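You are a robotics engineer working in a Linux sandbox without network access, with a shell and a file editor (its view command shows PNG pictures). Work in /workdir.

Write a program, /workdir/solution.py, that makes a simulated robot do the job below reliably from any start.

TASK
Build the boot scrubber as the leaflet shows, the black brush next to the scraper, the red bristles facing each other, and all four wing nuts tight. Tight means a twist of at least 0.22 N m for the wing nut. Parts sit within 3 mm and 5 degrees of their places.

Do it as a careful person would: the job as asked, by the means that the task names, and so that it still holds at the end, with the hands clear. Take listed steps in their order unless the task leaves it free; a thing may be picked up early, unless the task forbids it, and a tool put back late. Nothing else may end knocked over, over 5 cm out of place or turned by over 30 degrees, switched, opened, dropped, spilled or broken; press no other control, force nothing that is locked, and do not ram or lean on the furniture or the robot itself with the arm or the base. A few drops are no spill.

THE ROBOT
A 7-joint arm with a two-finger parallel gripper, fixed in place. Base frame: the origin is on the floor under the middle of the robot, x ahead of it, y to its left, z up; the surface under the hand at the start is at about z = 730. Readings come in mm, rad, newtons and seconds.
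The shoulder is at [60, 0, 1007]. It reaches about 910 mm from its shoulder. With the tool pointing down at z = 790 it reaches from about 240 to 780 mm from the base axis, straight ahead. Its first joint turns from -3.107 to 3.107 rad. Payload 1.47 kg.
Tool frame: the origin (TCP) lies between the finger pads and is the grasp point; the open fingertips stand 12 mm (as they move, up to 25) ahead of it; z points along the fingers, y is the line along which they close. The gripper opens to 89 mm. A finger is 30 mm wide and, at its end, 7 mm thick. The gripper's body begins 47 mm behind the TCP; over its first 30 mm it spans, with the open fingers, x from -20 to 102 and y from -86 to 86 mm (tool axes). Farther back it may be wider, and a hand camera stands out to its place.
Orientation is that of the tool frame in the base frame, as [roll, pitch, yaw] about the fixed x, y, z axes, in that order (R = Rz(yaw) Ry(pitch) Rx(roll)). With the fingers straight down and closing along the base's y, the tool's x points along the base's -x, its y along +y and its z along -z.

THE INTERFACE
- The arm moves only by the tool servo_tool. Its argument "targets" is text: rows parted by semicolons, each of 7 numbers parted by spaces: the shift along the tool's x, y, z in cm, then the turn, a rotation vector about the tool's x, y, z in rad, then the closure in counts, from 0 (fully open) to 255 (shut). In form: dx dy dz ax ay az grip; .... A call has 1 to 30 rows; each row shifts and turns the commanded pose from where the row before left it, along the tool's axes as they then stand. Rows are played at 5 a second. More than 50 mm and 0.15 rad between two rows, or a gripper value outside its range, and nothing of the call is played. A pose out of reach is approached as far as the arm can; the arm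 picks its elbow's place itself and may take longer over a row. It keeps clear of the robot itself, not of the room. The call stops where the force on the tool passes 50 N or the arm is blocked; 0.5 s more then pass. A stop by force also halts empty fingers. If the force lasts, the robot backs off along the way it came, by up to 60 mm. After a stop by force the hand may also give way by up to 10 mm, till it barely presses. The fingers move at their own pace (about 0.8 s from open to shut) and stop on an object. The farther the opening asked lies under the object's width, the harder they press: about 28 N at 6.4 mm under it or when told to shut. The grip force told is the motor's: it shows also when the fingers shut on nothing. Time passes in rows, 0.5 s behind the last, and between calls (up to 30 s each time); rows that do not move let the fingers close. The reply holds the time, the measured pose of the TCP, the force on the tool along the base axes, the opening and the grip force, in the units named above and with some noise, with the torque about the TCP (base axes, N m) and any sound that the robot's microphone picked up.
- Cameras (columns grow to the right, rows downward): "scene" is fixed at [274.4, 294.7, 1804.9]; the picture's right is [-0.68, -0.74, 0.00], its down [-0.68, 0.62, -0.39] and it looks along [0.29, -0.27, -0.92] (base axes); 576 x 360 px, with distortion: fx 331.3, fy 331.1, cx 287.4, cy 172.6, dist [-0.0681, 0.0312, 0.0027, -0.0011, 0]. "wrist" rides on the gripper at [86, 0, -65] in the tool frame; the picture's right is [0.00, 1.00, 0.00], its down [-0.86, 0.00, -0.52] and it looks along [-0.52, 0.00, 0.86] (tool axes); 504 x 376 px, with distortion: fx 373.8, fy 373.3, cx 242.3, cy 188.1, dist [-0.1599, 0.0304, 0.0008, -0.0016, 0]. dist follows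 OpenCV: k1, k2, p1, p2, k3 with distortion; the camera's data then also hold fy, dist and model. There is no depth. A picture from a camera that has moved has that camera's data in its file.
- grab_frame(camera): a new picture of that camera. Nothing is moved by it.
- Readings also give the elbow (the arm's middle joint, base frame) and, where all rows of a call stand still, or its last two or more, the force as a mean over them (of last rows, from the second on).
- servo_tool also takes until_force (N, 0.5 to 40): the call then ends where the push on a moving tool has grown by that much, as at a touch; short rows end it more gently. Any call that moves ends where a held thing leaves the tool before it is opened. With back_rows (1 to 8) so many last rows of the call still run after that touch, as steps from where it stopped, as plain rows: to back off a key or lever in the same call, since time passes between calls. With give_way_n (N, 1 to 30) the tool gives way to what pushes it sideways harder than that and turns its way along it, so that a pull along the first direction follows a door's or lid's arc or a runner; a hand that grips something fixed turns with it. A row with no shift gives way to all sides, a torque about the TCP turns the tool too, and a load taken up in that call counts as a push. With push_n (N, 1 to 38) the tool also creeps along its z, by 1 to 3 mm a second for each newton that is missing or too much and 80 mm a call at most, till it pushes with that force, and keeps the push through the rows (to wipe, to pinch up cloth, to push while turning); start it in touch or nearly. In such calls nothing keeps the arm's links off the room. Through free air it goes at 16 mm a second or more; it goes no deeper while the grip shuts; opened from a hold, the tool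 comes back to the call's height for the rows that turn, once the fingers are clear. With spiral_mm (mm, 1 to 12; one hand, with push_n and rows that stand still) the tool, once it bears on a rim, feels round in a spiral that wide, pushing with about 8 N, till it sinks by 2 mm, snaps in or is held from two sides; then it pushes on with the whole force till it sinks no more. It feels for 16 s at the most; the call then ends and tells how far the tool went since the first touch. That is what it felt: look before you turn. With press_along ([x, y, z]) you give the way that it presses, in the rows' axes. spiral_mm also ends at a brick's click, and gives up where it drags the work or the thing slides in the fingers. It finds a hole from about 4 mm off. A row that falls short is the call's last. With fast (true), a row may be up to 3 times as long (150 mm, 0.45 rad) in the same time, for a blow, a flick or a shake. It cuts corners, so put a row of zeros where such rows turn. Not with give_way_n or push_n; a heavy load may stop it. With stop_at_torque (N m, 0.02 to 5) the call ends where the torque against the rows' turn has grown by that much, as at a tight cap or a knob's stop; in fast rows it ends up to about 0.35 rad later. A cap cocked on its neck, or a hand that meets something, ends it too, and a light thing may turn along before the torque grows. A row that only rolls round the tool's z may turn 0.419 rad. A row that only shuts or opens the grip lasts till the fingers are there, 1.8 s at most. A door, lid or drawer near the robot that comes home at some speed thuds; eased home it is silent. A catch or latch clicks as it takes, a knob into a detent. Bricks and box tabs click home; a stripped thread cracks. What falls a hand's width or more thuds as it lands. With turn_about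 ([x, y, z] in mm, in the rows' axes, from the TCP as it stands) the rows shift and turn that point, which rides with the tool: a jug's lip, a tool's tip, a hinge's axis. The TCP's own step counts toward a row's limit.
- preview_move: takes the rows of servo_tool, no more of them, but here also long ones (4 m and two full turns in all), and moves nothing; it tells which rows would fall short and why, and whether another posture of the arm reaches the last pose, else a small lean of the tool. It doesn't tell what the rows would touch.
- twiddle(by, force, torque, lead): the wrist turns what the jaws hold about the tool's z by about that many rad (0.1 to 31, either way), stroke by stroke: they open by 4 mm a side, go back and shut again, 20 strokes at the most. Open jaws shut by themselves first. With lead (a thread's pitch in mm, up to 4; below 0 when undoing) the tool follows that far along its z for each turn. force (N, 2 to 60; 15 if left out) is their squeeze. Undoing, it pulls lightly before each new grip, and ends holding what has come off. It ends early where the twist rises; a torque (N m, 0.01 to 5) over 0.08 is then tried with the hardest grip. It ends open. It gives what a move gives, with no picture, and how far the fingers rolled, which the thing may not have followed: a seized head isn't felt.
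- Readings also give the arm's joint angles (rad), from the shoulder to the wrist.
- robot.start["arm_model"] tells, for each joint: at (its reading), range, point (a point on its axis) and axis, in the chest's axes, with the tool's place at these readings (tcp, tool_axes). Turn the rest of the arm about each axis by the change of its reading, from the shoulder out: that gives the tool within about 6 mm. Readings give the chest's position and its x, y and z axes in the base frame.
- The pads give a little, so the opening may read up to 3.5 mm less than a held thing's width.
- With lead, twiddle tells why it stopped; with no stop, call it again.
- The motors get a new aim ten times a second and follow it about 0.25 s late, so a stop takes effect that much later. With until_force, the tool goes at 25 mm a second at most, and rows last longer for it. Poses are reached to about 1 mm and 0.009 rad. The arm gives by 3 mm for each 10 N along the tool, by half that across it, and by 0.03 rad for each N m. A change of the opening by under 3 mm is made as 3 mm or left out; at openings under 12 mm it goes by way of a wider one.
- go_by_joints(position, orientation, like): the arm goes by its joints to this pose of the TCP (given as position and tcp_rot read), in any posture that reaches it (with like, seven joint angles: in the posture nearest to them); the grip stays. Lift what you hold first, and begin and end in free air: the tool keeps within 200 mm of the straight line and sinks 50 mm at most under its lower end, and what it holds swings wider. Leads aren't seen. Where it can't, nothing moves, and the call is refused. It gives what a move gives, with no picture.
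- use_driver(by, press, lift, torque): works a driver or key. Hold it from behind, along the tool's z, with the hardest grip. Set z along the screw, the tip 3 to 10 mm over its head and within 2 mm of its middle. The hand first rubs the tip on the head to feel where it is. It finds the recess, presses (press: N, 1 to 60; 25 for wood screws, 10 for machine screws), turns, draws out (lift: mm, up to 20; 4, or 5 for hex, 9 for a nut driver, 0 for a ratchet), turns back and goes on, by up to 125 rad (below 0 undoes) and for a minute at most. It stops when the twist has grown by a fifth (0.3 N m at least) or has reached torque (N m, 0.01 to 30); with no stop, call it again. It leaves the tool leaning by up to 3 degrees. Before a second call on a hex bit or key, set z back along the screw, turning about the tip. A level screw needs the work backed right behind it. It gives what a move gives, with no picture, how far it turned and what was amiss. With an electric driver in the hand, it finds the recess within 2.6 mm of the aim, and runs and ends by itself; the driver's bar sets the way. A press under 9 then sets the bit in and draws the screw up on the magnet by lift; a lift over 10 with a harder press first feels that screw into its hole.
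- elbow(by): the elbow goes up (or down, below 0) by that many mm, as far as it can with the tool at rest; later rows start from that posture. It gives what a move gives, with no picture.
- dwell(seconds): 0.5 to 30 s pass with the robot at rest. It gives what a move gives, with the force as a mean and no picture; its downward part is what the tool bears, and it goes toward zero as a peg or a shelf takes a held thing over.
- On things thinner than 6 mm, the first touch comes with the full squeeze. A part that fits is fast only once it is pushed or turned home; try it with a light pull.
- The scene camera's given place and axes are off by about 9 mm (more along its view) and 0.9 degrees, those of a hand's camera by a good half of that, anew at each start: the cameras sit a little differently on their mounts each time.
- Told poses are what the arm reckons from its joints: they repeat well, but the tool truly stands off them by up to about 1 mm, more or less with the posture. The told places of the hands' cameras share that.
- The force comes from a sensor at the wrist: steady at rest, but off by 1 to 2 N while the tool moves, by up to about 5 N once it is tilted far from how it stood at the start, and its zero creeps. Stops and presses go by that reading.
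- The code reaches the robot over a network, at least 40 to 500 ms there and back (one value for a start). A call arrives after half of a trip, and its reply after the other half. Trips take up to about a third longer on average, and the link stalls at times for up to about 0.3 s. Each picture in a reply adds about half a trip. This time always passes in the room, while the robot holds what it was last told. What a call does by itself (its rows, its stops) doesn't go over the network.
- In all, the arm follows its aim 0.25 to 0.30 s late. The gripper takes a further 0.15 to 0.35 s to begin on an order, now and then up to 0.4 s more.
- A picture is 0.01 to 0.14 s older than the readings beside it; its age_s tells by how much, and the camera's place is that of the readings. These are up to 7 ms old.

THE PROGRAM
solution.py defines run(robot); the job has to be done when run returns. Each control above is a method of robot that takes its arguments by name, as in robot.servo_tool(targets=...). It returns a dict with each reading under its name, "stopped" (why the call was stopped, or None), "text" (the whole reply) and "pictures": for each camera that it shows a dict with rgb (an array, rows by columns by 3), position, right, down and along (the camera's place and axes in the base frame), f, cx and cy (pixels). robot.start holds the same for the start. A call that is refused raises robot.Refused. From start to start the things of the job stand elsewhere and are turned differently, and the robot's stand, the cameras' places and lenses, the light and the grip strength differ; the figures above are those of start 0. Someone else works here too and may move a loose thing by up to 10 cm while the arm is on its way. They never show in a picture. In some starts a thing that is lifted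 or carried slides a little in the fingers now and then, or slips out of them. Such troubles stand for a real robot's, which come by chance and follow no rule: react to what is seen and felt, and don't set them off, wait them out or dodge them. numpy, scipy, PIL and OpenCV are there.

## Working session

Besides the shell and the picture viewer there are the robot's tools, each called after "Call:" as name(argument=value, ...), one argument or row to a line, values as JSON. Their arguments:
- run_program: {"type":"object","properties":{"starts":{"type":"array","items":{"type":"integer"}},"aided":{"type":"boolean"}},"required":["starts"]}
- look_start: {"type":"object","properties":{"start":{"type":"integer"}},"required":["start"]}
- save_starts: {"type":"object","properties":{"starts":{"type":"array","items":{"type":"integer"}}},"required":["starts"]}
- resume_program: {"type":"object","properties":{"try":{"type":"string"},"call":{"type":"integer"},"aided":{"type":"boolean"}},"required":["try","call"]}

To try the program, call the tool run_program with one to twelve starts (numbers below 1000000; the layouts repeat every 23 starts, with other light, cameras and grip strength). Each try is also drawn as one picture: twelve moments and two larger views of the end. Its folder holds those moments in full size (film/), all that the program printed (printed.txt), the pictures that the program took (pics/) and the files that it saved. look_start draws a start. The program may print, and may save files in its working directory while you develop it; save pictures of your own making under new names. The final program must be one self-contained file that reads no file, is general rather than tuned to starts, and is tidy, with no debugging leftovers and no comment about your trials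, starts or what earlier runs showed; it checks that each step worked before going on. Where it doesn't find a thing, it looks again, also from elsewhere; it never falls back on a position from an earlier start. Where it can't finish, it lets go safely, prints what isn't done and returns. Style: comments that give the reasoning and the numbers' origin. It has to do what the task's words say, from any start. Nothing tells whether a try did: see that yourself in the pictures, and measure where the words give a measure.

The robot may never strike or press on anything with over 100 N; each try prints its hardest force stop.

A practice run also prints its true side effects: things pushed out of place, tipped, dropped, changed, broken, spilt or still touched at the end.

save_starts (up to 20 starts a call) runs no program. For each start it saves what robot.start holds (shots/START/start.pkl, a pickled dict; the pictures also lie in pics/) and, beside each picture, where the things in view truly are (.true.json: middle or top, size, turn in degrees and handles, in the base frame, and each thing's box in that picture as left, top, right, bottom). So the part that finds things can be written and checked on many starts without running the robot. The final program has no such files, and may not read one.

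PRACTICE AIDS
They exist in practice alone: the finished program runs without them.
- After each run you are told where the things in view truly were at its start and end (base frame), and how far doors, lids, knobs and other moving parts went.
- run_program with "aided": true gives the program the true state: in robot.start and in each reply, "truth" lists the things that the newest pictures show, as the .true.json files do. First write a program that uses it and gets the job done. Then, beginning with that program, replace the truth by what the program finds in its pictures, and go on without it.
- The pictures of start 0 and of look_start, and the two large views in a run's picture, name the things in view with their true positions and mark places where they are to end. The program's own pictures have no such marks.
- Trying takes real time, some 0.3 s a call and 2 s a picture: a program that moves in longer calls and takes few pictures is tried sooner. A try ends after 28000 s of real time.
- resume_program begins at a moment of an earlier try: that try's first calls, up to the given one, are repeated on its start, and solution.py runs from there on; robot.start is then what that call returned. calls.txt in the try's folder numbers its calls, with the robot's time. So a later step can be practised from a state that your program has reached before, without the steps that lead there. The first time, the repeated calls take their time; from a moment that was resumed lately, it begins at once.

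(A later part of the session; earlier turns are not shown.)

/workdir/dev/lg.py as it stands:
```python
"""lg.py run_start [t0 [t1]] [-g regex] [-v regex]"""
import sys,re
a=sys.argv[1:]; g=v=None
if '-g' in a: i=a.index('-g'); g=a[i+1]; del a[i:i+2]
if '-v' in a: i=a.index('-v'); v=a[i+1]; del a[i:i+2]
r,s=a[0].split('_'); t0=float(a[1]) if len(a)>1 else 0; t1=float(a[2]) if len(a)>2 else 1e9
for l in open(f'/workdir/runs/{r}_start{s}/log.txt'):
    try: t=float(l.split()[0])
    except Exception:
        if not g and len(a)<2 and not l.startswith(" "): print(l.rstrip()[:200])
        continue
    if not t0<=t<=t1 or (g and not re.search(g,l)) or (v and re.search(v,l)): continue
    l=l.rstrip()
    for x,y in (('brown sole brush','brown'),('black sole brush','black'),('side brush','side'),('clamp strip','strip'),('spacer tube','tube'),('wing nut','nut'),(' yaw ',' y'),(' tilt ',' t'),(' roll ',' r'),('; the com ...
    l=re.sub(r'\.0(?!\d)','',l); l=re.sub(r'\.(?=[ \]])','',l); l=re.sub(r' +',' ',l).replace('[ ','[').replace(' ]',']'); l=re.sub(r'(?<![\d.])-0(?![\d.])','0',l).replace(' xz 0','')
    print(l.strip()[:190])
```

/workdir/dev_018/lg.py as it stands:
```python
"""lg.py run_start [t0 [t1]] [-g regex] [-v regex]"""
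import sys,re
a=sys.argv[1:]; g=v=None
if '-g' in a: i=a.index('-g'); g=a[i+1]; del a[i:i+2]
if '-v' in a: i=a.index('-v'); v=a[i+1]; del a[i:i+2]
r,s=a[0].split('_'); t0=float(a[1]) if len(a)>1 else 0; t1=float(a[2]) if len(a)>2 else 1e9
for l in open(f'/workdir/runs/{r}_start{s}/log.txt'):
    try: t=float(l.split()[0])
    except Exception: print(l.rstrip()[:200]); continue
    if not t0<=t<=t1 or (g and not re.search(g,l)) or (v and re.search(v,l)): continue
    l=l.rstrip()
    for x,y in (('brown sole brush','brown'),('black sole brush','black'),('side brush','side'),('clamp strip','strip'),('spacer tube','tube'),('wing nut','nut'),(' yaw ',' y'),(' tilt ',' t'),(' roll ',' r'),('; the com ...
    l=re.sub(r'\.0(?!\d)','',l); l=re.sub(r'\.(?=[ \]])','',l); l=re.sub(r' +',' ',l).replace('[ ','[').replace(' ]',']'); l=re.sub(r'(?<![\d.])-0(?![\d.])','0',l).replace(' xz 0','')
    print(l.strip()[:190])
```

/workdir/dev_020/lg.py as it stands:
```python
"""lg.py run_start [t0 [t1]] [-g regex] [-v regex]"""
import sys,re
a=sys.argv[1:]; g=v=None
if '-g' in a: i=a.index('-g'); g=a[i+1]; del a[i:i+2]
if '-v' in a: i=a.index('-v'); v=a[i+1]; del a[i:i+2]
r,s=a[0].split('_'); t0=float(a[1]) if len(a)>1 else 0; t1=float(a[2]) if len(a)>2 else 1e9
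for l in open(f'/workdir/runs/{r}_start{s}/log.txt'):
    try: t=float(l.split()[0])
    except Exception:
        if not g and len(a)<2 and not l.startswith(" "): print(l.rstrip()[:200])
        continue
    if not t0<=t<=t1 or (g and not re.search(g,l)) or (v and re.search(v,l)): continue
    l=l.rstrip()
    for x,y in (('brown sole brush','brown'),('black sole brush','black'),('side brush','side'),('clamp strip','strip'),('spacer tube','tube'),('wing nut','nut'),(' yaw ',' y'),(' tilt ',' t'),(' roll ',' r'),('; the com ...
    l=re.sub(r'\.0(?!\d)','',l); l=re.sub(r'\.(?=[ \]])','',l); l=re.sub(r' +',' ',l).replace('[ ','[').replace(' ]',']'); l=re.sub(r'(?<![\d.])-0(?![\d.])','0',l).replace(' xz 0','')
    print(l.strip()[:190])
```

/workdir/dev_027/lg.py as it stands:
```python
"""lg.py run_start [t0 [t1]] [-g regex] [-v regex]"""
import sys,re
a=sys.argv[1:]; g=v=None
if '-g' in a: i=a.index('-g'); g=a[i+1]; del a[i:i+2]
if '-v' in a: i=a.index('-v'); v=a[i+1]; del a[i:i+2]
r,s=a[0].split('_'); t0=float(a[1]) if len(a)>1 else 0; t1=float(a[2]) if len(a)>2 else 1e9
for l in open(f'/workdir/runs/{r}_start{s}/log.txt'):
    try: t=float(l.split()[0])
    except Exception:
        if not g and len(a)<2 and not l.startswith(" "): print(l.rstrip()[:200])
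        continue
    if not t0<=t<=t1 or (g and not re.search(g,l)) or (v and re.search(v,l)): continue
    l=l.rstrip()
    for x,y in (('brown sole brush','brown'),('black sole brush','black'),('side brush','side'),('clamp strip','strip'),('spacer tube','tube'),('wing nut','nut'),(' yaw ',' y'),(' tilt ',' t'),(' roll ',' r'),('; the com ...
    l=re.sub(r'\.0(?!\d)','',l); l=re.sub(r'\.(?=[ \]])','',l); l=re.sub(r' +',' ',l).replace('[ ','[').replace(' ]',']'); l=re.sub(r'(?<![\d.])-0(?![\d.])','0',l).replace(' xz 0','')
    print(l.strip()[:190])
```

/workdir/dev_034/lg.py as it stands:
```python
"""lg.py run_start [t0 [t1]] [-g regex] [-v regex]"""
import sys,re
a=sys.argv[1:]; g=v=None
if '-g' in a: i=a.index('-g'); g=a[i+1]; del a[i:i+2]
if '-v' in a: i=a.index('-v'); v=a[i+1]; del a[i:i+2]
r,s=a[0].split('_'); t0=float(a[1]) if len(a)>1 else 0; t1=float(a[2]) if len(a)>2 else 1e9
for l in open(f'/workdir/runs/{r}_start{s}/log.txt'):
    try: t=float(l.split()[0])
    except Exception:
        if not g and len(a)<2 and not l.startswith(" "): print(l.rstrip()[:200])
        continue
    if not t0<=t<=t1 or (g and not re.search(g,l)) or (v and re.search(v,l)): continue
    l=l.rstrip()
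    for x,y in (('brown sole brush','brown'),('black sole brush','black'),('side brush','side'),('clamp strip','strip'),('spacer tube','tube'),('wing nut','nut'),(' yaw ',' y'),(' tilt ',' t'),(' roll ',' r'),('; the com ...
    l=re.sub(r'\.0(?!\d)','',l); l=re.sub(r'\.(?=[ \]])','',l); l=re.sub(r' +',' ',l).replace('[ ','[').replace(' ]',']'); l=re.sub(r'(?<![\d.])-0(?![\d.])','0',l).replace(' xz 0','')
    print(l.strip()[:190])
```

Call:
run_program(
  starts=[241,243,244,245,246,247,248,249,250,251,252,254],
  aided=true,
)

```text
start 241: the program ran to its end; ended at 1224 s after 602 calls; force stops 0; side effects: none; picture: runs/034_start241/film.png
truly, at the start (base frame, mm): black sole brush middle [778.0, -309.0, 760.0], turned -90.0 degrees; brown sole brush middle [706.0, -309.0, 760.0], turned -90.0 degrees; brown sole brush middle [634.0, -309.0, 760.0], turned -90.0 degrees; mud scraper middle [573.0, -309.0, 766.0], turned -90.0 degrees; side brush middle [698.0, 338.0, 758.0], turned -90.0 degrees; clamp strip middle [698.0, 163.0, 751.0], turned -90.0 degrees; side brush middle [698.0, 246.0, 758.0], turned -90.0 degrees; clamp strip middle [698.0, -181.0, 751.0], turned -90.0 degrees; spacer tube middle [484.0, 408.0, 739.0], turned -177.0 degrees; spacer tube middle [533.0, 290.0, 759.0], turned -90.0 degrees; spacer tube middle [521.0, 25.0, 759.0], turned 79.0 degrees; spacer tube middle [432.0, 275.0, 748.0], turned -19.0 degrees; wing nut middle [497.0, -135.0, 749.0], turned -39.0 degrees; wing nut middle [434.0, -172.0, 738.0], turned 76.0 degrees; wing nut middle [454.0, -266.0, 738.0], turned -95.0 degrees; wing nut middle [431.0, -367.0, 738.0], turned 129.0 degrees
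truly, at the end (base frame, mm): black sole brush middle [623.0, -8.0, 767.0], turned 90.0 degrees; brown sole brush middle [747.0, -8.0, 767.0], turned -90.0 degrees; brown sole brush middle [685.0, -9.0, 767.0], turned -90.0 degrees; mud scraper middle [575.0, -8.0, 773.0], turned -90.0 degrees; side brush middle [686.0, -87.0, 801.0], turned 90.0 degrees; clamp strip middle [685.0, 83.0, 819.0], turned -90.0 degrees; side brush middle [686.0, 69.0, 801.0], turned -90.0 degrees; clamp strip middle [686.0, -101.0, 819.0], turned 90.0 degrees; spacer tube middle [753.0, -100.0, 766.0], turned 62.0 degrees; spacer tube middle [752.0, 83.0, 766.0], turned -118.0 degrees; spacer tube middle [617.0, -100.0, 766.0], turned 62.0 degrees; spacer tube middle [617.0, 83.0, 766.0], turned -46.0 degrees; wing nut middle [617.0, 83.0, 831.0], turned 154.0 degrees; wing nut middle [617.0, -101.0, 831.0], turned 124.0 degrees; wing nut middle [753.0, 83.0, 831.0], turned 141.0 degrees; wing nut middle [753.0, -101.0, 831.0], turned 123.0 degrees
The boot scrubber is built, and its four wing nuts are tight.

start 243: the program ran to its end; ended at 1316 s after 618 calls; force stops 0; side effects: none; picture: runs/034_start243/film.png
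truly, at the start (base frame, mm): black sole brush middle [764.0, -349.0, 760.0], turned -85.0 degrees; brown sole brush middle [706.0, -359.0, 760.0], turned -90.0 degrees; brown sole brush middle [634.0, -359.0, 760.0], turned -90.0 degrees; mud scraper middle [573.0, -359.0, 766.0], turned -90.0 degrees; side brush middle [698.0, 288.0, 758.0], turned -90.0 degrees; clamp strip middle [698.0, 113.0, 751.0], turned -90.0 degrees; side brush middle [698.0, 196.0, 758.0], turned -90.0 degrees; clamp strip middle [698.0, -231.0, 751.0], turned -90.0 degrees; spacer tube middle [517.0, 359.0, 739.0], turned -168.0 degrees; spacer tube middle [576.0, 310.0, 759.0], turned -68.0 degrees; spacer tube middle [455.0, 55.0, 739.0], turned -101.0 degrees; spacer tube middle [465.0, -17.0, 748.0], turned 173.0 degrees; wing nut middle [508.0, -248.0, 749.0], turned -136.0 degrees; wing nut middle [418.0, -262.0, 738.0], turned 54.0 degrees; wing nut middle [444.0, -355.0, 738.0], turned 53.0 degrees; wing nut middle [530.0, -386.0, 749.0], turned 81.0 degrees
truly, at the end (base frame, mm): black sole brush middle [623.0, -58.0, 767.0], turned -90.0 degrees; brown sole brush middle [747.0, -59.0, 767.0], turned -90.0 degrees; brown sole brush middle [685.0, -59.0, 767.0], turned 90.0 degrees; mud scraper middle [575.0, -59.0, 773.0], turned -90.0 degrees; side brush middle [686.0, -138.0, 801.0], turned 90.0 degrees; clamp strip middle [685.0, 33.0, 819.0], turned -90.0 degrees; side brush middle [686.0, 19.0, 801.0], turned -90.0 degrees; clamp strip middle [686.0, -151.0, 819.0], turned -90.0 degrees; spacer tube middle [753.0, -151.0, 766.0], turned -59.0 degrees; spacer tube middle [752.0, 33.0, 766.0], turned -75.0 degrees; spacer tube middle [617.0, -151.0, 766.0], turned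 -62.0 degrees; spacer tube middle [617.0, 33.0, 766.0], turned 172.0 degrees; wing nut middle [617.0, 33.0, 831.0], turned 142.0 degrees; wing nut middle [617.0, -151.0, 831.0], turned 124.0 degrees; wing nut middle [753.0, 33.0, 831.0], turned -46.0 degrees; wing nut middle [753.0, -151.0, 831.0], turned 124.0 degrees
The boot scrubber is built, and its four wing nuts are tight.

start 244: the program ran to its end; ended at 1211 s after 584 calls; force stops 0; side effects: none; picture: runs/034_start244/film.png
truly, at the start (base frame, mm): black sole brush middle [778.0, -259.0, 760.0], turned -90.0 degrees; brown sole brush middle [706.0, -259.0, 760.0], turned -90.0 degrees; brown sole brush middle [634.0, -259.0, 760.0], turned -90.0 degrees; mud scraper middle [573.0, -259.0, 766.0], turned -90.0 degrees; side brush middle [698.0, 388.0, 758.0], turned -90.0 degrees; clamp strip middle [698.0, 213.0, 751.0], turned -90.0 degrees; side brush middle [698.0, 296.0, 758.0], turned -90.0 degrees; clamp strip middle [698.0, -131.0, 751.0], turned -90.0 degrees; spacer tube middle [464.0, 427.0, 739.0], turned -100.0 degrees; spacer tube middle [562.0, 390.0, 759.0], turned 39.0 degrees; spacer tube middle [504.0, 169.0, 759.0], turned 147.0 degrees; spacer tube middle [441.0, 78.0, 748.0], turned 17.0 degrees; wing nut middle [419.0, -98.0, 738.0], turned 40.0 degrees; wing nut middle [511.0, -118.0, 749.0], turned 50.0 degrees; wing nut middle [507.0, -253.0, 749.0], turned -178.0 degrees; wing nut middle [423.0, -286.0, 738.0], turned -8.0 degrees
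truly, at the end (base frame, mm): black sole brush middle [623.0, 41.0, 767.0], turned 90.0 degrees; brown sole brush middle [747.0, 41.0, 767.0], turned 90.0 degrees; brown sole brush middle [685.0, 41.0, 767.0], turned -90.0 degrees; mud scraper middle [575.0, 41.0, 773.0], turned -90.0 degrees; side brush middle [686.0, -37.0, 801.0], turned 90.0 degrees; clamp strip middle [685.0, 133.0, 819.0], turned -90.0 degrees; side brush middle [685.0, 120.0, 801.0], turned -90.0 degrees; clamp strip middle [686.0, -50.0, 819.0], turned -90.0 degrees; spacer tube middle [752.0, 133.0, 766.0], turned -59.0 degrees; spacer tube middle [753.0, -50.0, 766.0], turned -8.0 degrees; spacer tube middle [618.0, -51.0, 766.0], turned 134.0 degrees; spacer tube middle [617.0, 133.0, 766.0], turned 19.0 degrees; wing nut middle [617.0, -51.0, 831.0], turned 137.0 degrees; wing nut middle [617.0, 133.0, 831.0], turned 154.0 degrees; wing nut middle [753.0, 134.0, 831.0], turned 154.0 degrees; wing nut middle [753.0, -50.0, 831.0], turned 137.0 degrees
The boot scrubber is built, and its four wing nuts are tight.

start 245: the program ran to its end; ended at 1441 s after 612 calls; force stops 0; side effects: none; picture: runs/034_start245/film.png
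truly, at the start (base frame, mm): black sole brush middle [801.0, -343.0, 760.0], turned -2.0 degrees; brown sole brush middle [706.0, -359.0, 760.0], turned -90.0 degrees; brown sole brush middle [634.0, -359.0, 760.0], turned -90.0 degrees; mud scraper middle [573.0, -359.0, 766.0], turned -90.0 degrees; side brush middle [719.0, 300.0, 758.0], turned 68.0 degrees; clamp strip middle [698.0, 113.0, 751.0], turned -90.0 degrees; side brush middle [698.0, 196.0, 758.0], turned -90.0 degrees; clamp strip middle [698.0, -231.0, 751.0], turned -90.0 degrees; spacer tube middle [516.0, 329.0, 759.0], turned -76.0 degrees; spacer tube middle [577.0, 312.0, 759.0], turned 102.0 degrees; spacer tube middle [504.0, 93.0, 759.0], turned 147.0 degrees; spacer tube middle [509.0, 40.0, 759.0], turned -96.0 degrees; wing nut middle [469.0, -196.0, 738.0], turned -58.0 degrees; wing nut middle [430.0, -268.0, 738.0], turned 26.0 degrees; wing nut middle [504.0, -283.0, 749.0], turned 71.0 degrees; wing nut middle [482.0, -404.0, 739.0], turned -5.0 degrees
truly, at the end (base frame, mm): black sole brush middle [623.0, -59.0, 767.0], turned -90.0 degrees; brown sole brush middle [747.0, -59.0, 767.0], turned -90.0 degrees; brown sole brush middle [685.0, -58.0, 767.0], turned -90.0 degrees; mud scraper middle [575.0, -58.0, 773.0], turned -90.0 degrees; side brush middle [686.0, -137.0, 801.0], turned 90.0 degrees; clamp strip middle [685.0, 33.0, 819.0], turned -90.0 degrees; side brush middle [686.0, 19.0, 801.0], turned -90.0 degrees; clamp strip middle [685.0, -150.0, 819.0], turned -90.0 degrees; spacer tube middle [753.0, 33.0, 766.0], turned -109.0 degrees; spacer tube middle [753.0, -151.0, 766.0], turned 50.0 degrees; spacer tube middle [617.0, -150.0, 766.0], turned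 142.0 degrees; spacer tube middle [616.0, 34.0, 766.0], turned -124.0 degrees; wing nut middle [617.0, 33.0, 831.0], turned 140.0 degrees; wing nut middle [617.0, -151.0, 831.0], turned 123.0 degrees; wing nut middle [753.0, 33.0, 831.0], turned 136.0 degrees; wing nut middle [753.0, -151.0, 831.0], turned -55.0 degrees
The boot scrubber is built, and its four wing nuts are tight.

start 246: the program ran to its end; ended at 1300 s after 629 calls; force stops 0; side effects: none; picture: runs/034_start246/film.png
truly, at the start (base frame, mm): black sole brush middle [784.0, -338.0, 760.0], turned 118.0 degrees; brown sole brush middle [706.0, -359.0, 760.0], turned -90.0 degrees; brown sole brush middle [634.0, -359.0, 760.0], turned -90.0 degrees; mud scraper middle [573.0, -359.0, 766.0], turned -90.0 degrees; side brush middle [698.0, 288.0, 758.0], turned -90.0 degrees; clamp strip middle [698.0, 113.0, 751.0], turned -90.0 degrees; side brush middle [698.0, 196.0, 758.0], turned -90.0 degrees; clamp strip middle [698.0, -231.0, 751.0], turned -90.0 degrees; spacer tube middle [535.0, 321.0, 759.0], turned 88.0 degrees; spacer tube middle [483.0, 275.0, 748.0], turned -65.0 degrees; spacer tube middle [580.0, 189.0, 759.0], turned -143.0 degrees; spacer tube middle [451.0, 83.0, 748.0], turned 100.0 degrees; wing nut middle [487.0, -158.0, 739.0], turned 39.0 degrees; wing nut middle [420.0, -251.0, 738.0], turned 116.0 degrees; wing nut middle [425.0, -347.0, 738.0], turned 31.0 degrees; wing nut middle [424.0, -419.0, 738.0], turned -30.0 degrees
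truly, at the end (base frame, mm): black sole brush middle [623.0, -58.0, 767.0], turned 90.0 degrees; brown sole brush middle [747.0, -59.0, 767.0], turned -90.0 degrees; brown sole brush middle [685.0, -58.0, 767.0], turned 90.0 degrees; mud scraper middle [575.0, -58.0, 773.0], turned -90.0 degrees; side brush middle [686.0, -137.0, 801.0], turned 90.0 degrees; clamp strip middle [686.0, 34.0, 819.0], turned -90.0 degrees; side brush middle [686.0, 19.0, 801.0], turned -90.0 degrees; clamp strip middle [686.0, -151.0, 819.0], turned -90.0 degrees; spacer tube middle [753.0, -151.0, 766.0], turned 47.0 degrees; spacer tube middle [753.0, 34.0, 766.0], turned -95.0 degrees; spacer tube middle [617.0, -151.0, 766.0], turned -171.0 degrees; spacer tube middle [618.0, 33.0, 766.0], turned 72.0 degrees; wing nut middle [617.0, 33.0, 831.0], turned 137.0 degrees; wing nut middle [617.0, -151.0, 831.0], turned -56.0 degrees; wing nut middle [753.0, 33.0, 831.0], turned 140.0 degrees; wing nut middle [753.0, -151.0, 831.0], turned 127.0 degrees
The boot scrubber is built, and its four wing nuts are tight.

start 247: the program ran to its end; ended at 1495 s after 685 calls; force stops 0; side effects: none; picture: runs/034_start247/film.png
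truly, at the start (base frame, mm): black sole brush middle [786.0, -341.0, 760.0], turned -60.0 degrees; brown sole brush middle [706.0, -359.0, 760.0], turned -90.0 degrees; brown sole brush middle [634.0, -359.0, 760.0], turned -90.0 degrees; mud scraper middle [573.0, -359.0, 766.0], turned -90.0 degrees; side brush middle [656.0, 293.0, 758.0], turned -84.0 degrees; clamp strip middle [698.0, 113.0, 751.0], turned -90.0 degrees; side brush middle [698.0, 196.0, 758.0], turned -90.0 degrees; clamp strip middle [698.0, -231.0, 751.0], turned -90.0 degrees; spacer tube middle [515.0, 250.0, 759.0], turned 128.0 degrees; spacer tube middle [466.0, 313.0, 739.0], turned -81.0 degrees; spacer tube middle [503.0, 81.0, 759.0], turned 118.0 degrees; spacer tube middle [530.0, 5.0, 759.0], turned 123.0 degrees; wing nut middle [551.0, -256.0, 749.0], turned 109.0 degrees; wing nut middle [477.0, -291.0, 738.0], turned -159.0 degrees; wing nut middle [426.0, -319.0, 738.0], turned 116.0 degrees; wing nut middle [485.0, -383.0, 739.0], turned 165.0 degrees
truly, at the end (base frame, mm): black sole brush middle [623.0, -59.0, 767.0], turned -90.0 degrees; brown sole brush middle [747.0, -59.0, 767.0], turned -90.0 degrees; brown sole brush middle [685.0, -59.0, 767.0], turned -90.0 degrees; mud scraper middle [575.0, -59.0, 773.0], turned -90.0 degrees; side brush middle [685.0, 19.0, 801.0], turned -90.0 degrees; clamp strip middle [685.0, 33.0, 819.0], turned 90.0 degrees; side brush middle [685.0, -137.0, 801.0], turned 90.0 degrees; clamp strip middle [685.0, -151.0, 819.0], turned -90.0 degrees; spacer tube middle [752.0, 33.0, 766.0], turned 103.0 degrees; spacer tube middle [752.0, -150.0, 766.0], turned -5.0 degrees; spacer tube middle [616.0, 33.0, 766.0], turned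 106.0 degrees; spacer tube middle [616.0, -151.0, 766.0], turned 147.0 degrees; wing nut middle [753.0, 33.0, 831.0], turned 137.0 degrees; wing nut middle [617.0, 33.0, 831.0], turned -42.0 degrees; wing nut middle [617.0, -151.0, 831.0], turned -53.0 degrees; wing nut middle [753.0, -151.0, 831.0], turned 124.0 degrees
The boot scrubber is built, and its four wing nuts are tight.

start 248: the program ran to its end; ended at 1184 s after 586 calls; force stops 0; side effects: none; picture: runs/034_start248/film.png
truly, at the start (base frame, mm): black sole brush middle [778.0, -359.0, 760.0], turned -90.0 degrees; brown sole brush middle [706.0, -359.0, 760.0], turned -90.0 degrees; brown sole brush middle [626.0, -328.0, 760.0], turned 98.0 degrees; mud scraper middle [573.0, -359.0, 766.0], turned -90.0 degrees; side brush middle [708.0, 307.0, 758.0], turned 108.0 degrees; clamp strip middle [698.0, 113.0, 751.0], turned -90.0 degrees; side brush middle [698.0, 196.0, 758.0], turned -90.0 degrees; clamp strip middle [698.0, -231.0, 751.0], turned -90.0 degrees; spacer tube middle [559.0, 327.0, 759.0], turned 125.0 degrees; spacer tube middle [565.0, 252.0, 759.0], turned 57.0 degrees; spacer tube middle [424.0, 38.0, 748.0], turned 65.0 degrees; spacer tube middle [467.0, 169.0, 748.0], turned 106.0 degrees; wing nut middle [415.0, -177.0, 738.0], turned 49.0 degrees; wing nut middle [450.0, -307.0, 738.0], turned 72.0 degrees; wing nut middle [518.0, -350.0, 751.0], turned -90.0 degrees; wing nut middle [424.0, -378.0, 738.0], turned -43.0 degrees
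truly, at the end (base frame, mm): black sole brush middle [623.0, -59.0, 767.0], turned 90.0 degrees; brown sole brush middle [747.0, -59.0, 767.0], turned -90.0 degrees; brown sole brush middle [685.0, -59.0, 767.0], turned 90.0 degrees; mud scraper middle [574.0, -59.0, 773.0], turned -90.0 degrees; side brush middle [685.0, -138.0, 801.0], turned 90.0 degrees; clamp strip middle [684.0, 33.0, 819.0], turned -90.0 degrees; side brush middle [685.0, 19.0, 801.0], turned -90.0 degrees; clamp strip middle [685.0, -152.0, 819.0], turned -90.0 degrees; spacer tube middle [752.0, -151.0, 766.0], turned 82.0 degrees; spacer tube middle [617.0, -151.0, 766.0], turned 5.0 degrees; spacer tube middle [752.0, 33.0, 766.0], turned 100.0 degrees; wing nut middle [616.0, 33.0, 831.0], turned 138.0 degrees; wing nut middle [752.0, 33.0, 831.0], turned 137.0 degrees; wing nut middle [617.0, -151.0, 831.0], turned -60.0 degrees; wing nut middle [753.0, -151.0, 831.0], turned 124.0 degrees; scrubber base middle [673.0, -59.0, 788.0], turned -90.0 degrees
The boot scrubber is built, and its four wing nuts are tight.

start 249: the program ran to its end; ended at 1378 s after 664 calls; force stops 0; side effects: none; picture: runs/034_start249/film.png
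truly, at the start (base frame, mm): black sole brush middle [778.0, -359.0, 760.0], turned -90.0 degrees; brown sole brush middle [706.0, -359.0, 760.0], turned -90.0 degrees; brown sole brush middle [634.0, -359.0, 760.0], turned -90.0 degrees; mud scraper middle [573.0, -359.0, 766.0], turned -90.0 degrees; side brush middle [698.0, 288.0, 758.0], turned -90.0 degrees; clamp strip middle [698.0, 113.0, 751.0], turned -90.0 degrees; side brush middle [698.0, 196.0, 758.0], turned -90.0 degrees; clamp strip middle [698.0, -231.0, 751.0], turned -90.0 degrees; spacer tube middle [553.0, 241.0, 759.0], turned 63.0 degrees; spacer tube middle [465.0, 320.0, 739.0], turned -73.0 degrees; spacer tube middle [466.0, 159.0, 739.0], turned -81.0 degrees; spacer tube middle [471.0, -5.0, 748.0], turned 159.0 degrees; wing nut middle [496.0, -133.0, 749.0], turned 4.0 degrees; wing nut middle [556.0, -263.0, 749.0], turned -13.0 degrees; wing nut middle [424.0, -314.0, 738.0], turned -92.0 degrees; wing nut middle [451.0, -404.0, 738.0], turned -122.0 degrees
truly, at the end (base frame, mm): black sole brush middle [624.0, -58.0, 767.0], turned -90.0 degrees; brown sole brush middle [748.0, -59.0, 767.0], turned -90.0 degrees; brown sole brush middle [686.0, -59.0, 767.0], turned 90.0 degrees; mud scraper middle [575.0, -59.0, 773.0], turned -90.0 degrees; side brush middle [686.0, -137.0, 801.0], turned 90.0 degrees; clamp strip middle [686.0, 33.0, 819.0], turned -90.0 degrees; side brush middle [685.0, 20.0, 801.0], turned -90.0 degrees; clamp strip middle [686.0, -151.0, 819.0], turned -90.0 degrees; spacer tube middle [754.0, 33.0, 766.0], turned 39.0 degrees; spacer tube middle [752.0, -151.0, 766.0], turned -73.0 degrees; spacer tube middle [617.0, -151.0, 766.0], turned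 -131.0 degrees; spacer tube middle [617.0, 33.0, 766.0], turned 155.0 degrees; wing nut middle [617.0, -151.0, 831.0], turned 123.0 degrees; wing nut middle [753.0, -151.0, 831.0], turned 126.0 degrees; wing nut middle [753.0, 33.0, 831.0], turned 138.0 degrees; wing nut middle [617.0, 33.0, 831.0], turned 139.0 degrees
The boot scrubber is built, and its four wing nuts are tight.

start 250: the program ran to its end; ended at 1226 s after 593 calls; force stops 0; side effects: none; picture: runs/034_start250/film.png
truly, at the start (base frame, mm): black sole brush middle [778.0, -309.0, 760.0], turned -90.0 degrees; brown sole brush middle [706.0, -309.0, 760.0], turned -90.0 degrees; brown sole brush middle [634.0, -309.0, 760.0], turned -90.0 degrees; mud scraper middle [573.0, -309.0, 766.0], turned -90.0 degrees; side brush middle [698.0, 338.0, 758.0], turned -90.0 degrees; clamp strip middle [698.0, 163.0, 751.0], turned -90.0 degrees; side brush middle [698.0, 246.0, 758.0], turned -90.0 degrees; clamp strip middle [698.0, -181.0, 751.0], turned -90.0 degrees; spacer tube middle [548.0, 407.0, 739.0], turned 1.0 degrees; spacer tube middle [533.0, 290.0, 759.0], turned -90.0 degrees; spacer tube middle [568.0, 249.0, 759.0], turned 27.0 degrees; spacer tube middle [519.0, 119.0, 759.0], turned 37.0 degrees; wing nut middle [547.0, -184.0, 749.0], turned 18.0 degrees; wing nut middle [518.0, -232.0, 751.0], turned -90.0 degrees; wing nut middle [436.0, -255.0, 738.0], turned -137.0 degrees; wing nut middle [506.0, -366.0, 749.0], turned -21.0 degrees
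truly, at the end (base frame, mm): black sole brush middle [623.0, -8.0, 767.0], turned -90.0 degrees; brown sole brush middle [747.0, -8.0, 767.0], turned -90.0 degrees; brown sole brush middle [685.0, -8.0, 767.0], turned 90.0 degrees; mud scraper middle [575.0, -9.0, 773.0], turned -90.0 degrees; side brush middle [685.0, -87.0, 801.0], turned 90.0 degrees; clamp strip middle [685.0, 84.0, 819.0], turned -90.0 degrees; side brush middle [686.0, 69.0, 801.0], turned -90.0 degrees; clamp strip middle [686.0, -100.0, 819.0], turned -90.0 degrees; spacer tube middle [753.0, -101.0, 766.0], turned -71.0 degrees; spacer tube middle [618.0, -100.0, 766.0], turned -119.0 degrees; wing nut middle [753.0, 83.0, 831.0], turned 139.0 degrees; wing nut middle [617.0, -101.0, 831.0], turned -56.0 degrees; wing nut middle [617.0, 83.0, 831.0], turned 155.0 degrees; wing nut middle [753.0, -101.0, 831.0], turned -145.0 degrees; scrubber base middle [673.0, -9.0, 788.0], turned -90.0 degrees; boot scrubber job board middle [653.0, -9.0, 742.0], turned -90.0 degrees
The boot scrubber is built, and its four wing nuts are tight.

start 251: the program ran to its end; ended at 1143 s after 557 calls; force stops 0; side effects: none; picture: runs/034_start251/film.png
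truly, at the start (base frame, mm): black sole brush middle [778.0, -309.0, 760.0], turned -90.0 degrees; brown sole brush middle [706.0, -309.0, 760.0], turned -90.0 degrees; brown sole brush middle [634.0, -309.0, 760.0], turned -90.0 degrees; mud scraper middle [573.0, -309.0, 766.0], turned -90.0 degrees; side brush middle [698.0, 338.0, 758.0], turned -90.0 degrees; clamp strip middle [698.0, 163.0, 751.0], turned -90.0 degrees; side brush middle [698.0, 246.0, 758.0], turned -90.0 degrees; clamp strip middle [698.0, -181.0, 751.0], turned -90.0 degrees; spacer tube middle [556.0, 294.0, 759.0], turned -168.0 degrees; spacer tube middle [569.0, 350.0, 759.0], turned -106.0 degrees; spacer tube middle [457.0, 129.0, 748.0], turned -93.0 degrees; spacer tube middle [476.0, 198.0, 748.0], turned 38.0 degrees; wing nut middle [433.0, -87.0, 738.0], turned 57.0 degrees; wing nut middle [527.0, -183.0, 749.0], turned 99.0 degrees; wing nut middle [437.0, -266.0, 738.0], turned 76.0 degrees; wing nut middle [424.0, -361.0, 738.0], turned -176.0 degrees
truly, at the end (base frame, mm): black sole brush middle [623.0, -8.0, 767.0], turned 90.0 degrees; brown sole brush middle [747.0, -8.0, 767.0], turned -90.0 degrees; brown sole brush middle [685.0, -9.0, 767.0], turned -90.0 degrees; mud scraper middle [575.0, -9.0, 773.0], turned -90.0 degrees; side brush middle [686.0, -87.0, 801.0], turned 90.0 degrees; clamp strip middle [685.0, 84.0, 819.0], turned -90.0 degrees; side brush middle [685.0, 69.0, 801.0], turned -90.0 degrees; clamp strip middle [686.0, -101.0, 819.0], turned -90.0 degrees; spacer tube middle [753.0, -101.0, 766.0], turned -128.0 degrees; spacer tube middle [617.0, -100.0, 766.0], turned -8.0 degrees; wing nut middle [617.0, -101.0, 831.0], turned 125.0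 degrees; wing nut middle [753.0, -101.0, 831.0], turned 123.0 degrees; wing nut middle [617.0, 83.0, 831.0], turned -23.0 degrees; wing nut middle [753.0, 83.0, 831.0], turned 135.0 degrees; scrubber base middle [673.0, -9.0, 788.0], turned -90.0 degrees; boot scrubber job board middle [653.0, -9.0, 742.0], turned -90.0 degrees
The boot scrubber is built, and its four wing nuts are tight.

start 252: the program ran to its end; ended at 1300 s after 661 calls; force stops 0; side effects: none; picture: runs/034_start252/film.png
truly, at the start (base frame, mm): black sole brush middle [787.0, -329.0, 760.0], turned 93.0 degrees; brown sole brush middle [706.0, -359.0, 760.0], turned -90.0 degrees; brown sole brush middle [634.0, -359.0, 760.0], turned -90.0 degrees; mud scraper middle [573.0, -359.0, 766.0], turned -90.0 degrees; side brush middle [698.0, 287.0, 758.0], turned -90.0 degrees; clamp strip middle [698.0, 113.0, 751.0], turned -90.0 degrees; side brush middle [698.0, 195.0, 758.0], turned -90.0 degrees; clamp strip middle [698.0, -231.0, 751.0], turned -90.0 degrees; spacer tube middle [569.0, 361.0, 739.0], turned 4.0 degrees; spacer tube middle [504.0, 284.0, 759.0], turned 14.0 degrees; spacer tube middle [504.0, 6.0, 759.0], turned -14.0 degrees; spacer tube middle [473.0, 135.0, 748.0], turned -163.0 degrees; wing nut middle [421.0, -175.0, 738.0], turned 134.0 degrees; wing nut middle [465.0, -246.0, 738.0], turned -9.0 degrees; wing nut middle [456.0, -310.0, 738.0], turned -12.0 degrees; wing nut middle [476.0, -395.0, 738.0], turned -96.0 degrees
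truly, at the end (base frame, mm): black sole brush middle [623.0, -58.0, 767.0], turned -90.0 degrees; brown sole brush middle [747.0, -59.0, 767.0], turned -90.0 degrees; brown sole brush middle [685.0, -58.0, 767.0], turned 90.0 degrees; mud scraper middle [575.0, -58.0, 773.0], turned -90.0 degrees; side brush middle [685.0, -137.0, 801.0], turned 90.0 degrees; clamp strip middle [686.0, 33.0, 819.0], turned -90.0 degrees; side brush middle [686.0, 19.0, 801.0], turned -90.0 degrees; clamp strip middle [685.0, -151.0, 819.0], turned -90.0 degrees; spacer tube middle [753.0, -151.0, 766.0], turned 179.0 degrees; spacer tube middle [753.0, 33.0, 766.0], turned -22.0 degrees; spacer tube middle [617.0, -151.0, 766.0], turned -43.0 degrees; spacer tube middle [617.0, 34.0, 766.0], turned -167.0 degrees; wing nut middle [617.0, -151.0, 831.0], turned 126.0 degrees; wing nut middle [753.0, 33.0, 831.0], turned -42.0 degrees; wing nut middle [617.0, 33.0, 831.0], turned 139.0 degrees; wing nut middle [753.0, -151.0, 831.0], turned 125.0 degrees
The boot scrubber is built, and its four wing nuts are tight.

start 254: the program ran to its end; ended at 1954 s after 900 calls; force stops 0; side effects: none; picture: runs/034_start254/film.png
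truly, at the start (base frame, mm): black sole brush middle [778.0, -359.0, 760.0], turned -90.0 degrees; brown sole brush middle [706.0, -359.0, 760.0], turned -90.0 degrees; brown sole brush middle [634.0, -359.0, 760.0], turned -90.0 degrees; mud scraper middle [573.0, -359.0, 766.0], turned -90.0 degrees; side brush middle [698.0, 288.0, 758.0], turned -90.0 degrees; clamp strip middle [698.0, 113.0, 751.0], turned -90.0 degrees; side brush middle [726.0, 206.0, 758.0], turned -90.0 degrees; clamp strip middle [698.0, -231.0, 751.0], turned -90.0 degrees; spacer tube middle [592.0, 359.0, 739.0], turned -7.0 degrees; spacer tube middle [459.0, 306.0, 739.0], turned -80.0 degrees; spacer tube middle [576.0, 223.0, 759.0], turned -116.0 degrees; spacer tube middle [465.0, 173.0, 748.0], turned -105.0 degrees; wing nut middle [477.0, -111.0, 738.0], turned -40.0 degrees; wing nut middle [445.0, -269.0, 738.0], turned -138.0 degrees; wing nut middle [454.0, -341.0, 738.0], turned 82.0 degrees; wing nut middle [500.0, -421.0, 749.0], turned -41.0 degrees
truly, at the end (base frame, mm): black sole brush middle [623.0, -59.0, 767.0], turned 90.0 degrees; brown sole brush middle [747.0, -60.0, 767.0], turned 90.0 degrees; brown sole brush middle [685.0, -59.0, 767.0], turned -90.0 degrees; mud scraper middle [575.0, -59.0, 773.0], turned -90.0 degrees; side brush middle [685.0, -138.0, 801.0], turned 90.0 degrees; clamp strip middle [685.0, 33.0, 819.0], turned -90.0 degrees; side brush middle [685.0, 19.0, 801.0], turned -90.0 degrees; clamp strip middle [685.0, -151.0, 819.0], turned -90.0 degrees; spacer tube middle [753.0, -152.0, 766.0], turned -91.0 degrees; spacer tube middle [617.0, -151.0, 766.0], turned -135.0 degrees; spacer tube middle [753.0, 32.0, 766.0],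 turned -152.0 degrees; spacer tube middle [617.0, 33.0, 766.0], turned -135.0 degrees; wing nut middle [753.0, 33.0, 831.0], turned -41.0 degrees; wing nut middle [753.0, -151.0, 831.0], turned -59.0 degrees; wing nut middle [617.0, 33.0, 831.0], turned -41.0 degrees; wing nut middle [617.0, -151.0, 831.0], turned -56.0 degrees
The boot scrubber is built, and its four wing nuts are tight.
```

```bash
cd /workdir/dev; for r in ../runs/034_start*; do n=$(basename $r | sed 's/_start/_/'); python3 lg.py $n | awk -v n=$n '/fetch /{f=$3} /TROUBLE|SOUND|NOT TIGHT|base has moved|shove|too high/{print n, f, $0}' | cut -c1-150; done
```

```text
034_241 brown 94.3 TROUBLE a move was stopped (row 5: the held thing left the tool)
034_241 side 423.4 TROUBLE it is not where it was
034_241 strip 497.9 TROUBLE a move was stopped (row 4: the held thing left the tool)
034_244 brown 90.4 TROUBLE it is not where it was
034_245 tube 286.1 TROUBLE it is not where it was
034_245 nut 1153.9 SOUND ['heard: thud']
034_245 nut 1158.4 TROUBLE a move was stopped (the held thing left the tool)
034_245 nut 1219.7 TROUBLE a move was stopped (row 6: the held thing left the tool)
034_246 nut 527.9 TROUBLE it is not where it was
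034_246 nut 877.8 TROUBLE it is not where it was
034_247 nut 735.4 TROUBLE it is not where it was
034_248 brown 55.5 TROUBLE it is not where it was
034_248 black 141.8 TROUBLE the place is out of reach
034_248 scraper 206.1 TROUBLE a move was stopped (row 5: the held thing left the tool)
034_249 brown 62.8 TROUBLE a move was stopped (row 5: the held thing left the tool)
034_249 nut 783 TROUBLE a move was stopped (row 5: the held thing left the tool)
034_250 strip 466.6 TROUBLE the hand cannot get at it
034_251 black 124.4 TROUBLE the place is out of reach
034_252 black 130.7 TROUBLE a move was stopped (row 5: the held thing left the tool)
034_252 black 152.9 TROUBLE the place is out of reach
034_252 nut 770.4 TROUBLE a move was stopped (row 5: the held thing left the tool)
034_254 brown 104.1 TROUBLE a move was stopped (row 5: the held thing left the tool)
034_254 brown 120.3 TROUBLE it is not where it was
034_254 black 181 TROUBLE the place is out of reach
034_254 black 184 TROUBLE in recover a move was stopped (row 5: the held thing left the tool)
034_254 black 206.8 TROUBLE the fingers met something
034_254 black 229.5 TROUBLE the fingers met something
034_254 nut 810.3 TROUBLE the fingers closed to 14.7 mm
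034_254 nut 853.1 TROUBLE it is not where it was
034_254 nut 948.6 SOUND ['heard: thud']
034_254 nut 950.9 TROUBLE a move was stopped (row 8: the held thing left the tool)
034_254 nut 967.6 SOUND ['heard: thud']
034_254 nut 970.2 TROUBLE a move was stopped (row 8: the held thing left the tool)
034_254 nut 993.4 TROUBLE a move was stopped (row 5: the held thing left the tool)
034_254 nut 1050.6 TROUBLE the fingers closed to 14.7 mm
034_254 nut 1068.2 TROUBLE the fingers closed to 0 mm
034_254 nut 1342 TROUBLE a move was stopped (row 7: the held thing left the tool)
034_254 nut 1368.1 TROUBLE a move was stopped (row 5: the held thing left the tool)
```

View /workdir/runs/034_start254/film.png

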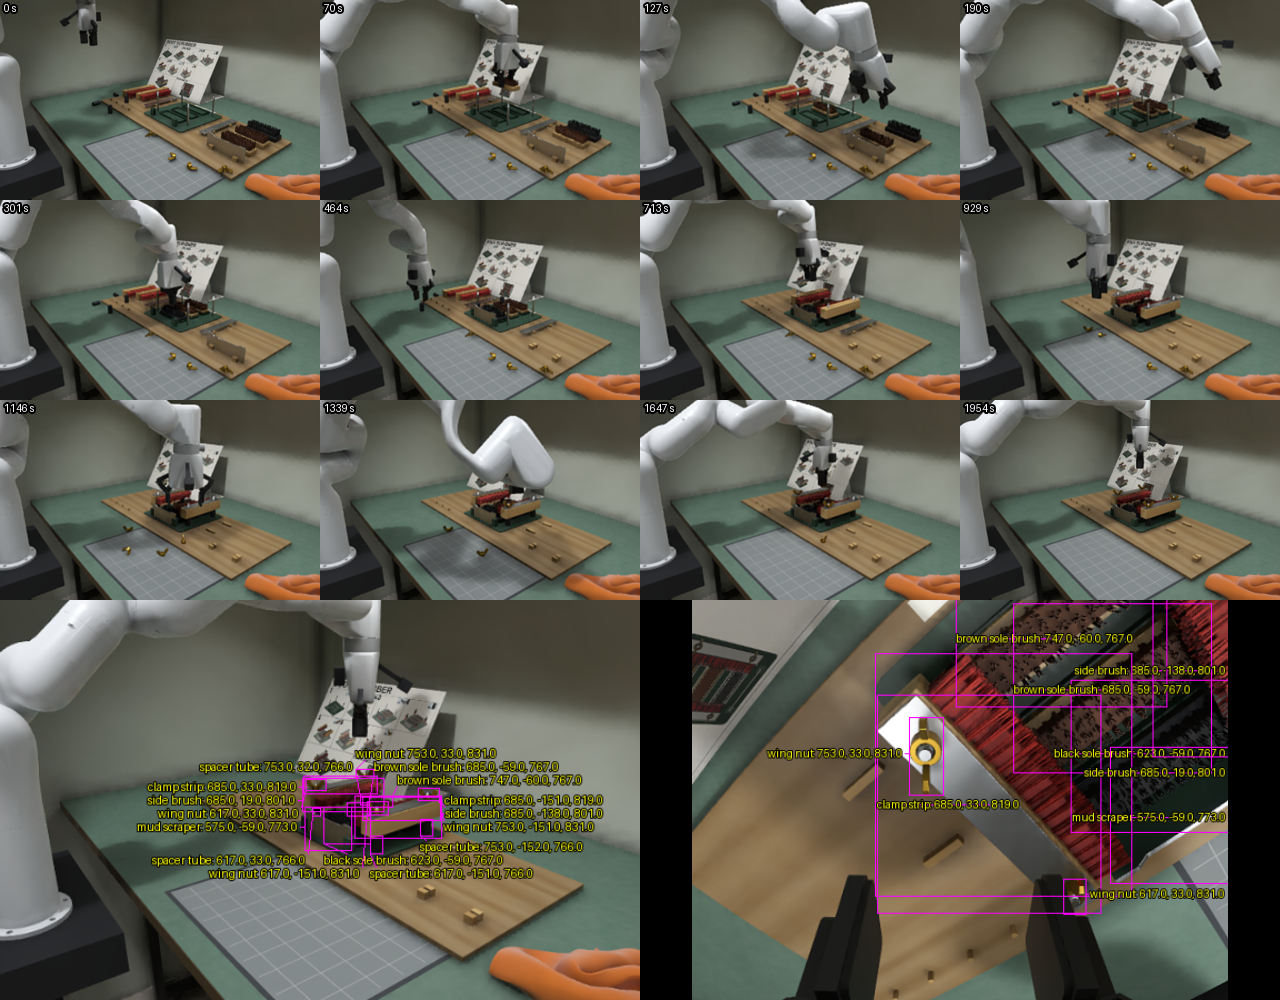

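```bash
cd /workdir/dev; python3 lg.py 034_251 105 175 | cut -c1-230; echo; python3 lg.py 034_254 160 290 | cut -c1-230
```

```text
107.3 pressed 0 0.87 f [-0.1 0 1.2]
107.3 fetch black [777.1 -308 760.5] y90 t0 call 53
112.4 seen 15 black [777.2 -307.6 760.5] y90 t0 [1 1] | [778 -309 760] y-90 t0
118.2 seen 16 black [777.4 -307.9 760.8] y90 t0 [0.94 0.89] | [778 -309 760] y-90 t0
118.2 plan stage y-92 t10 r-14 w 44 70 cost 138 rough -> [402.2 12.5 730.2] y8 t10 r-14
124.4 grip 40.9 off [-0.1 -0.3 -1] f [0.2 -0.2 2.2]
124.4 TROUBLE the place is out of reach
130 in hand 17 [0 0 0] [64 0.95] w 40.9 black [402 13.5 880.5] y-150 t0 | [402 12 881] y29 t1
135.3 put down dz -0.41 True
137.9 fetch black [402.4 12.5 748.8] y-150 t0 call 70
144.6 ways up 0.9 [0.89 0.61]
144.6 seen 19 black [401.6 12.9 749.7] y-151 t0 [0.9 0.94] | [402 12 749] y29 t0
150.2 ways up 0.87 [0.87 0.66]
150.2 seen 20 black [401.7 12.6 749.7] y-151 t0 [0.87 0.81] | [402 12 749] y29 t0
150.2 plan final y-151 t10 r0 w 40 58 cost 10 -> [622.2 -7.7 748.3] y-90 t10 r0
157.7 grip 39.9 off [0.7 0.8 -0.2] f [0.1 0.3 0.4]
161.6 in hand 21 [0 0 0] [64 0.91] w 39.9 black [622.4 -7.4 879.8] y-90 t0 | [623 -8 879] y90 t0
167.2 lowered [0.2 0 4] drop 3.68 f [0.4 0.1 -0.8]
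173.8 pressed 0 0.82 f [-0.2 0.3 1.4]
173.8 fetch scraper [572 -307.1 765] y90 t0 call 89

161.8 pressed 0 0.9 f [0.1 0.1 0]
161.8 fetch black [779.3 -358.7 760] y90 t0 call 71
166.8 seen 20 black [779.3 -358 760] y90 t0 [1 1] | [778 -359 760] y-90 t0
173.3 seen 21 black [779.3 -357.6 760.2] y90 t0 [0.93 0.89] | [778 -359 760] y-90 t0
173.3 plan stage y-93 t9 r-20 w 44 70 cost 150 rough -> [374.4 -159 729.7] y-33 t9 r-20
181 astray [0.7 -0.6 3] [-0.4 0.9 3.5] 1 {} False
181 grip 40.5 off [1 -1.7 -2.5] f [-0.4 0.9 3.5]
181 TROUBLE the place is out of reach
182 astray [0.7 -0.6 3] [-0.1 0.7 3.4] 1 {} False
184 TROUBLE in recover a move was stopped (row 5: the held thing left the tool)
190.2 found black [771.2 -320.3 759.9] y94 t0 1 | [770 -321 760] y-86 t0
190.2 fetch black [771.2 -320.3 759.9] y94 t0 call 86
192.9 ways up 1 [1 0.78]
192.9 seen 23 black [771.3 -320.9 760] y94 t0 [1 1] | [770 -321 760] y-86 t0
201.7 ways up 1 [1 0.75]
201.7 seen 24 black [771.4 -319.9 760.1] y94 t0 [1 1] | [770 -321 760] y-86 t0
201.7 plan stage y-86 t40 r0 w 40 58 cost 123.5 -> [374.4 -159 729.7] y-86 t40 r0
206.8 TROUBLE the fingers met something
208.4 fetch black [771.4 -319.9 760.1] y94 t0 call 94
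219.7 ways up 0.98 [0.98 0.78]
219.7 seen 26 black [771.2 -320.8 760] y94 t0 [0.98 1] | [770 -321 760] y-86 t0
224.7 ways up 0.99 [0.99 0.74]
224.7 seen 27 black [771.5 -320.1 760.1] y94 t0 [0.99 0.98] | [770 -321 760] y-86 t0
224.7 plan stage y-86 t40 r0 w 40 58 cost 143.5 -> [374.4 -159 729.7] y-86 t40 r0
229.5 TROUBLE the fingers met something
231.3 fetch black [771.5 -320.1 760.1] y94 t0 call 104
235.6 ways up 1 [1 0.76]
235.6 seen 29 black [771.4 -320.6 760.2] y94 t0 [1 1] | [770 -321 760] y-86 t0
242 ways up 0.97 [0.97 0.63]
242 seen 30 black [771.5 -320.3 760.4] y94 t0 [0.97 0.94] | [770 -321 760] y-86 t0
242 plan stage y-88 t10 r-14 w 44 70 cost 138 rough -> [374.4 -159 729.7] y-8 t10 r-14
250.3 grip 40.8 off [0.5 0.4 -0.6] f [0.9 0 1.9]
255.2 in hand 31 [0.5 0 0.1] [72 0.95] w 40.8 black [374.7 -159.2 879.8] y174 t0 | [373 -160 880] y-7 t1
261.6 put down dz -0.24 True
264.9 fetch black [374.5 -159.3 748.5] y174 t0 call 121
270.3 ways up 0.96 [0.96 0.75]
270.3 seen 32 black [376 -158.9 748.8] y173 t0 [0.96 0.96] | [374 -160 749] y-7 t0
276.7 ways up 0.97 [0.97 0.66]
276.7 seen 33 black [374.1 -158.8 749.1] y173 t0 [0.97 0.98] | [374 -160 749] y-7 t0
276.7 plan final y173 t10 r0 w 40 58 cost 10 -> [624.2 -58.5 747.7] y-90 t10 r0
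284.6 grip 39.9 off [0.2 -0.5 0] f [-0.4 0 -0.4]
289.2 in hand 34 [-0.3 2.8 0] [72 0.78] w 39.9 black [624.6 -58.8 876.6] y-90 t0 | [623 -59 877] y90 t1
```

```bash
cd /workdir/dev; python3 lg.py 034_248 120 260 | cut -c1-230; echo; python3 lg.py 034_250 455 500 | cut -c1-230
```

```text
124 pressed 0 1.37 f [0 -0.2 -0.2]
124 fetch black [777.6 -360.4 760.1] y90 t0 call 59
128.9 seen 17 black [777.6 -360.2 760.1] y90 t0 [1 1] | [778 -359 760] y-90 t0
134.8 seen 18 black [777.5 -360.4 760.1] y90 t0 [0.97 0.94] | [778 -359 760] y-90 t0
134.8 plan stage y-93 t9 r-20 w 44 70 cost 150 rough -> [402.3 -81.6 729.9] y-13 t9 r-20
141.8 astray [1.2 -0.4 5.8] [-0.9 0.5 5.1] 1 {} False
141.8 grip 41.2 off [1.3 -3.1 -4.9] f [-0.9 0.5 5.1]
141.8 TROUBLE the place is out of reach
142.6 astray [1.2 -0.4 5.8] [-0.6 0.3 4.8] 1 {} False
147.6 in hand 19 DOUBT [0 0 0] [] w 34 black [402.1 -81.6 879.2] y-170 t0 | [403 -81 878] y10 t10
152.6 put down dz 4.88 True
155.5 fetch black [402.4 -82.4 753.7] y-170 t0 call 75
163.7 ways up 0.99 [0.99 0.67]
163.7 seen 21 black [401.9 -81.7 749.1] y-170 t0 [0.99 0.99] | [403 -80 749] y10 t0
163.7 found tube [423.5 36.2 747.8] y-2 t0 1 | [424 38 748] y65 t0
170.6 ways up 0.97 [0.97 0.63]
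170.6 seen 22 black [402.1 -82 749.3] y-170 t0 [0.97 0.94] | [403 -80 749] y10 t0
170.6 plan final y-170 t10 r0 w 40 58 cost 10 -> [622.2 -60.9 747.9] y-90 t10 r0
178.4 grip 40 off [-0.5 0.1 0.3] f [0.2 -0.3 0]
182.4 in hand 23 [-0.1 0 0] [72 0.73] w 40 black [622.5 -61 880.1] y-90 t0 | [622 -59 880] y90 t0
188.1 lowered [0.2 0.2 4.6] drop 4.37 f [-0.4 0 1.3]
194.9 pressed 0 0.92 f [-0.4 0.1 0.6]
194.9 fetch scraper [572.5 -359.7 764.5] y90 t0 call 95
199.4 seen 24 scraper [572.6 -360 764.3] y90 t0 [0.99 0.99] | [573 -359 766] y-90 t0
199.4 found nut [519 -356 758.6] y72 t124 xz 43 0.79 | [518 -350 751] y-90 t0
199.4 plan final y-90 t10 r0 w 4 22 cost 10 -> [574.2 -61.1 748] y-90 t10 r0
204.4 grip 4 off [0.2 -0.1 0.3] f [0 -0.2 -0.3]
206.1 TROUBLE a move was stopped (row 5: the held thing left the tool)
210.2 found scraper [572.1 -360.1 764.3] y90 t0 0.99 | [573 -359 766] y-90 t0
210.2 fetch scraper [572.1 -360.1 764.3] y90 t0 call 106
215.1 ways up 0.98 [0.98 np.float64(0.03)]
215.1 seen 26 scraper [572.2 -360.4 764.2] y90 t0 [0.98 0.98] | [573 -359 766] y-90 t0
215.1 plan final y-90 t0 r0 w 4 22 cost 0 -> [574.2 -61.1 748] y-90 t0 r0
220.8 grip 4 off [-0.3 0 0] f [0.4 -0.6 -0.3]
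224.9 in hand 27 [0 0 0] [136 0.8] w 4 scraper [575.3 -61.4 884.4] y90 t0 | [575 -59 886] y-90 t0
233.1 lowered [0.2 0 0.8] drop -0.03 f [0.4 0.1 -2.3]
239.5 pressed 0 0.97 f [-0.1 -0.7 0.6]
239.5 fetch tube [423.5 36.2 747.8] y-2 t0 call 122
243.4 seen 28 tube [423.7 36.1 747.8] y2 t0 [1 1] | [424 38 748] y65 t0
246.5 seen 29 tube [423.9 36.5 747.9] y-1 t0 [1 1] | [424 38 748] y65 t0
246.5 plan final y0 t0 r0 w 20 38 cost 0 -> [615.9 31.1 747.8] y1 t0 r0
250.9 grip 18.8 off [-0.6 -0.2 0] f [0 -0.4 -0.3]
254.5 in hand 30 [-0.2 0.1 -0.1] [56 0.91] w 18.8 tube [616 31.2 878.3] y0 t0 | [616 33 879] y66 t0

457.8 shoulder [0 0] -5.48 f [-0.1 0.1 -1] t [-2 -2 1]
460 lowered [0.2 0.1 0.3] drop 0 f [-0.2 0 -1.1]
466.6 pressed 0 0.8 f [-0.5 0.1 1.1]
466.6 fetch strip [696.4 156 742.7] y0 t0 call 256
466.6 TROUBLE the hand cannot get at it
469.3 fetch strip [697.5 -181.4 751.6] y0 t0 call 258
472.8 seen 47 strip [697.9 -181.6 751.2] y0 t0 [0.94 0.94] | [698 -181 751] y-90 t0
472.8 plan final y0 t0 r-8 w 28 46 cost 32 -> [684.8 -100.9 818.3] y0 t0 r-8
478.4 grip 28.1 off [0 0.2 0.6] f [-0.4 0.2 0.1]
481.4 in hand 48 [-0.2 0.1 -0.1] [188 0.78] w 28.1 strip [684.9 -100.4 874.2] y0 t1 | [685 -100 875] y-90 t0
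487.7 lowered [0.6 -0.2 7.4] drop 6.21 f [-0.4 -0.1 0.5]
494.8 pressed 0 0.12 f [-0.9 0.3 1.6]
494.8 fetch strip [696.4 156 742.7] y0 t0 call 274
```

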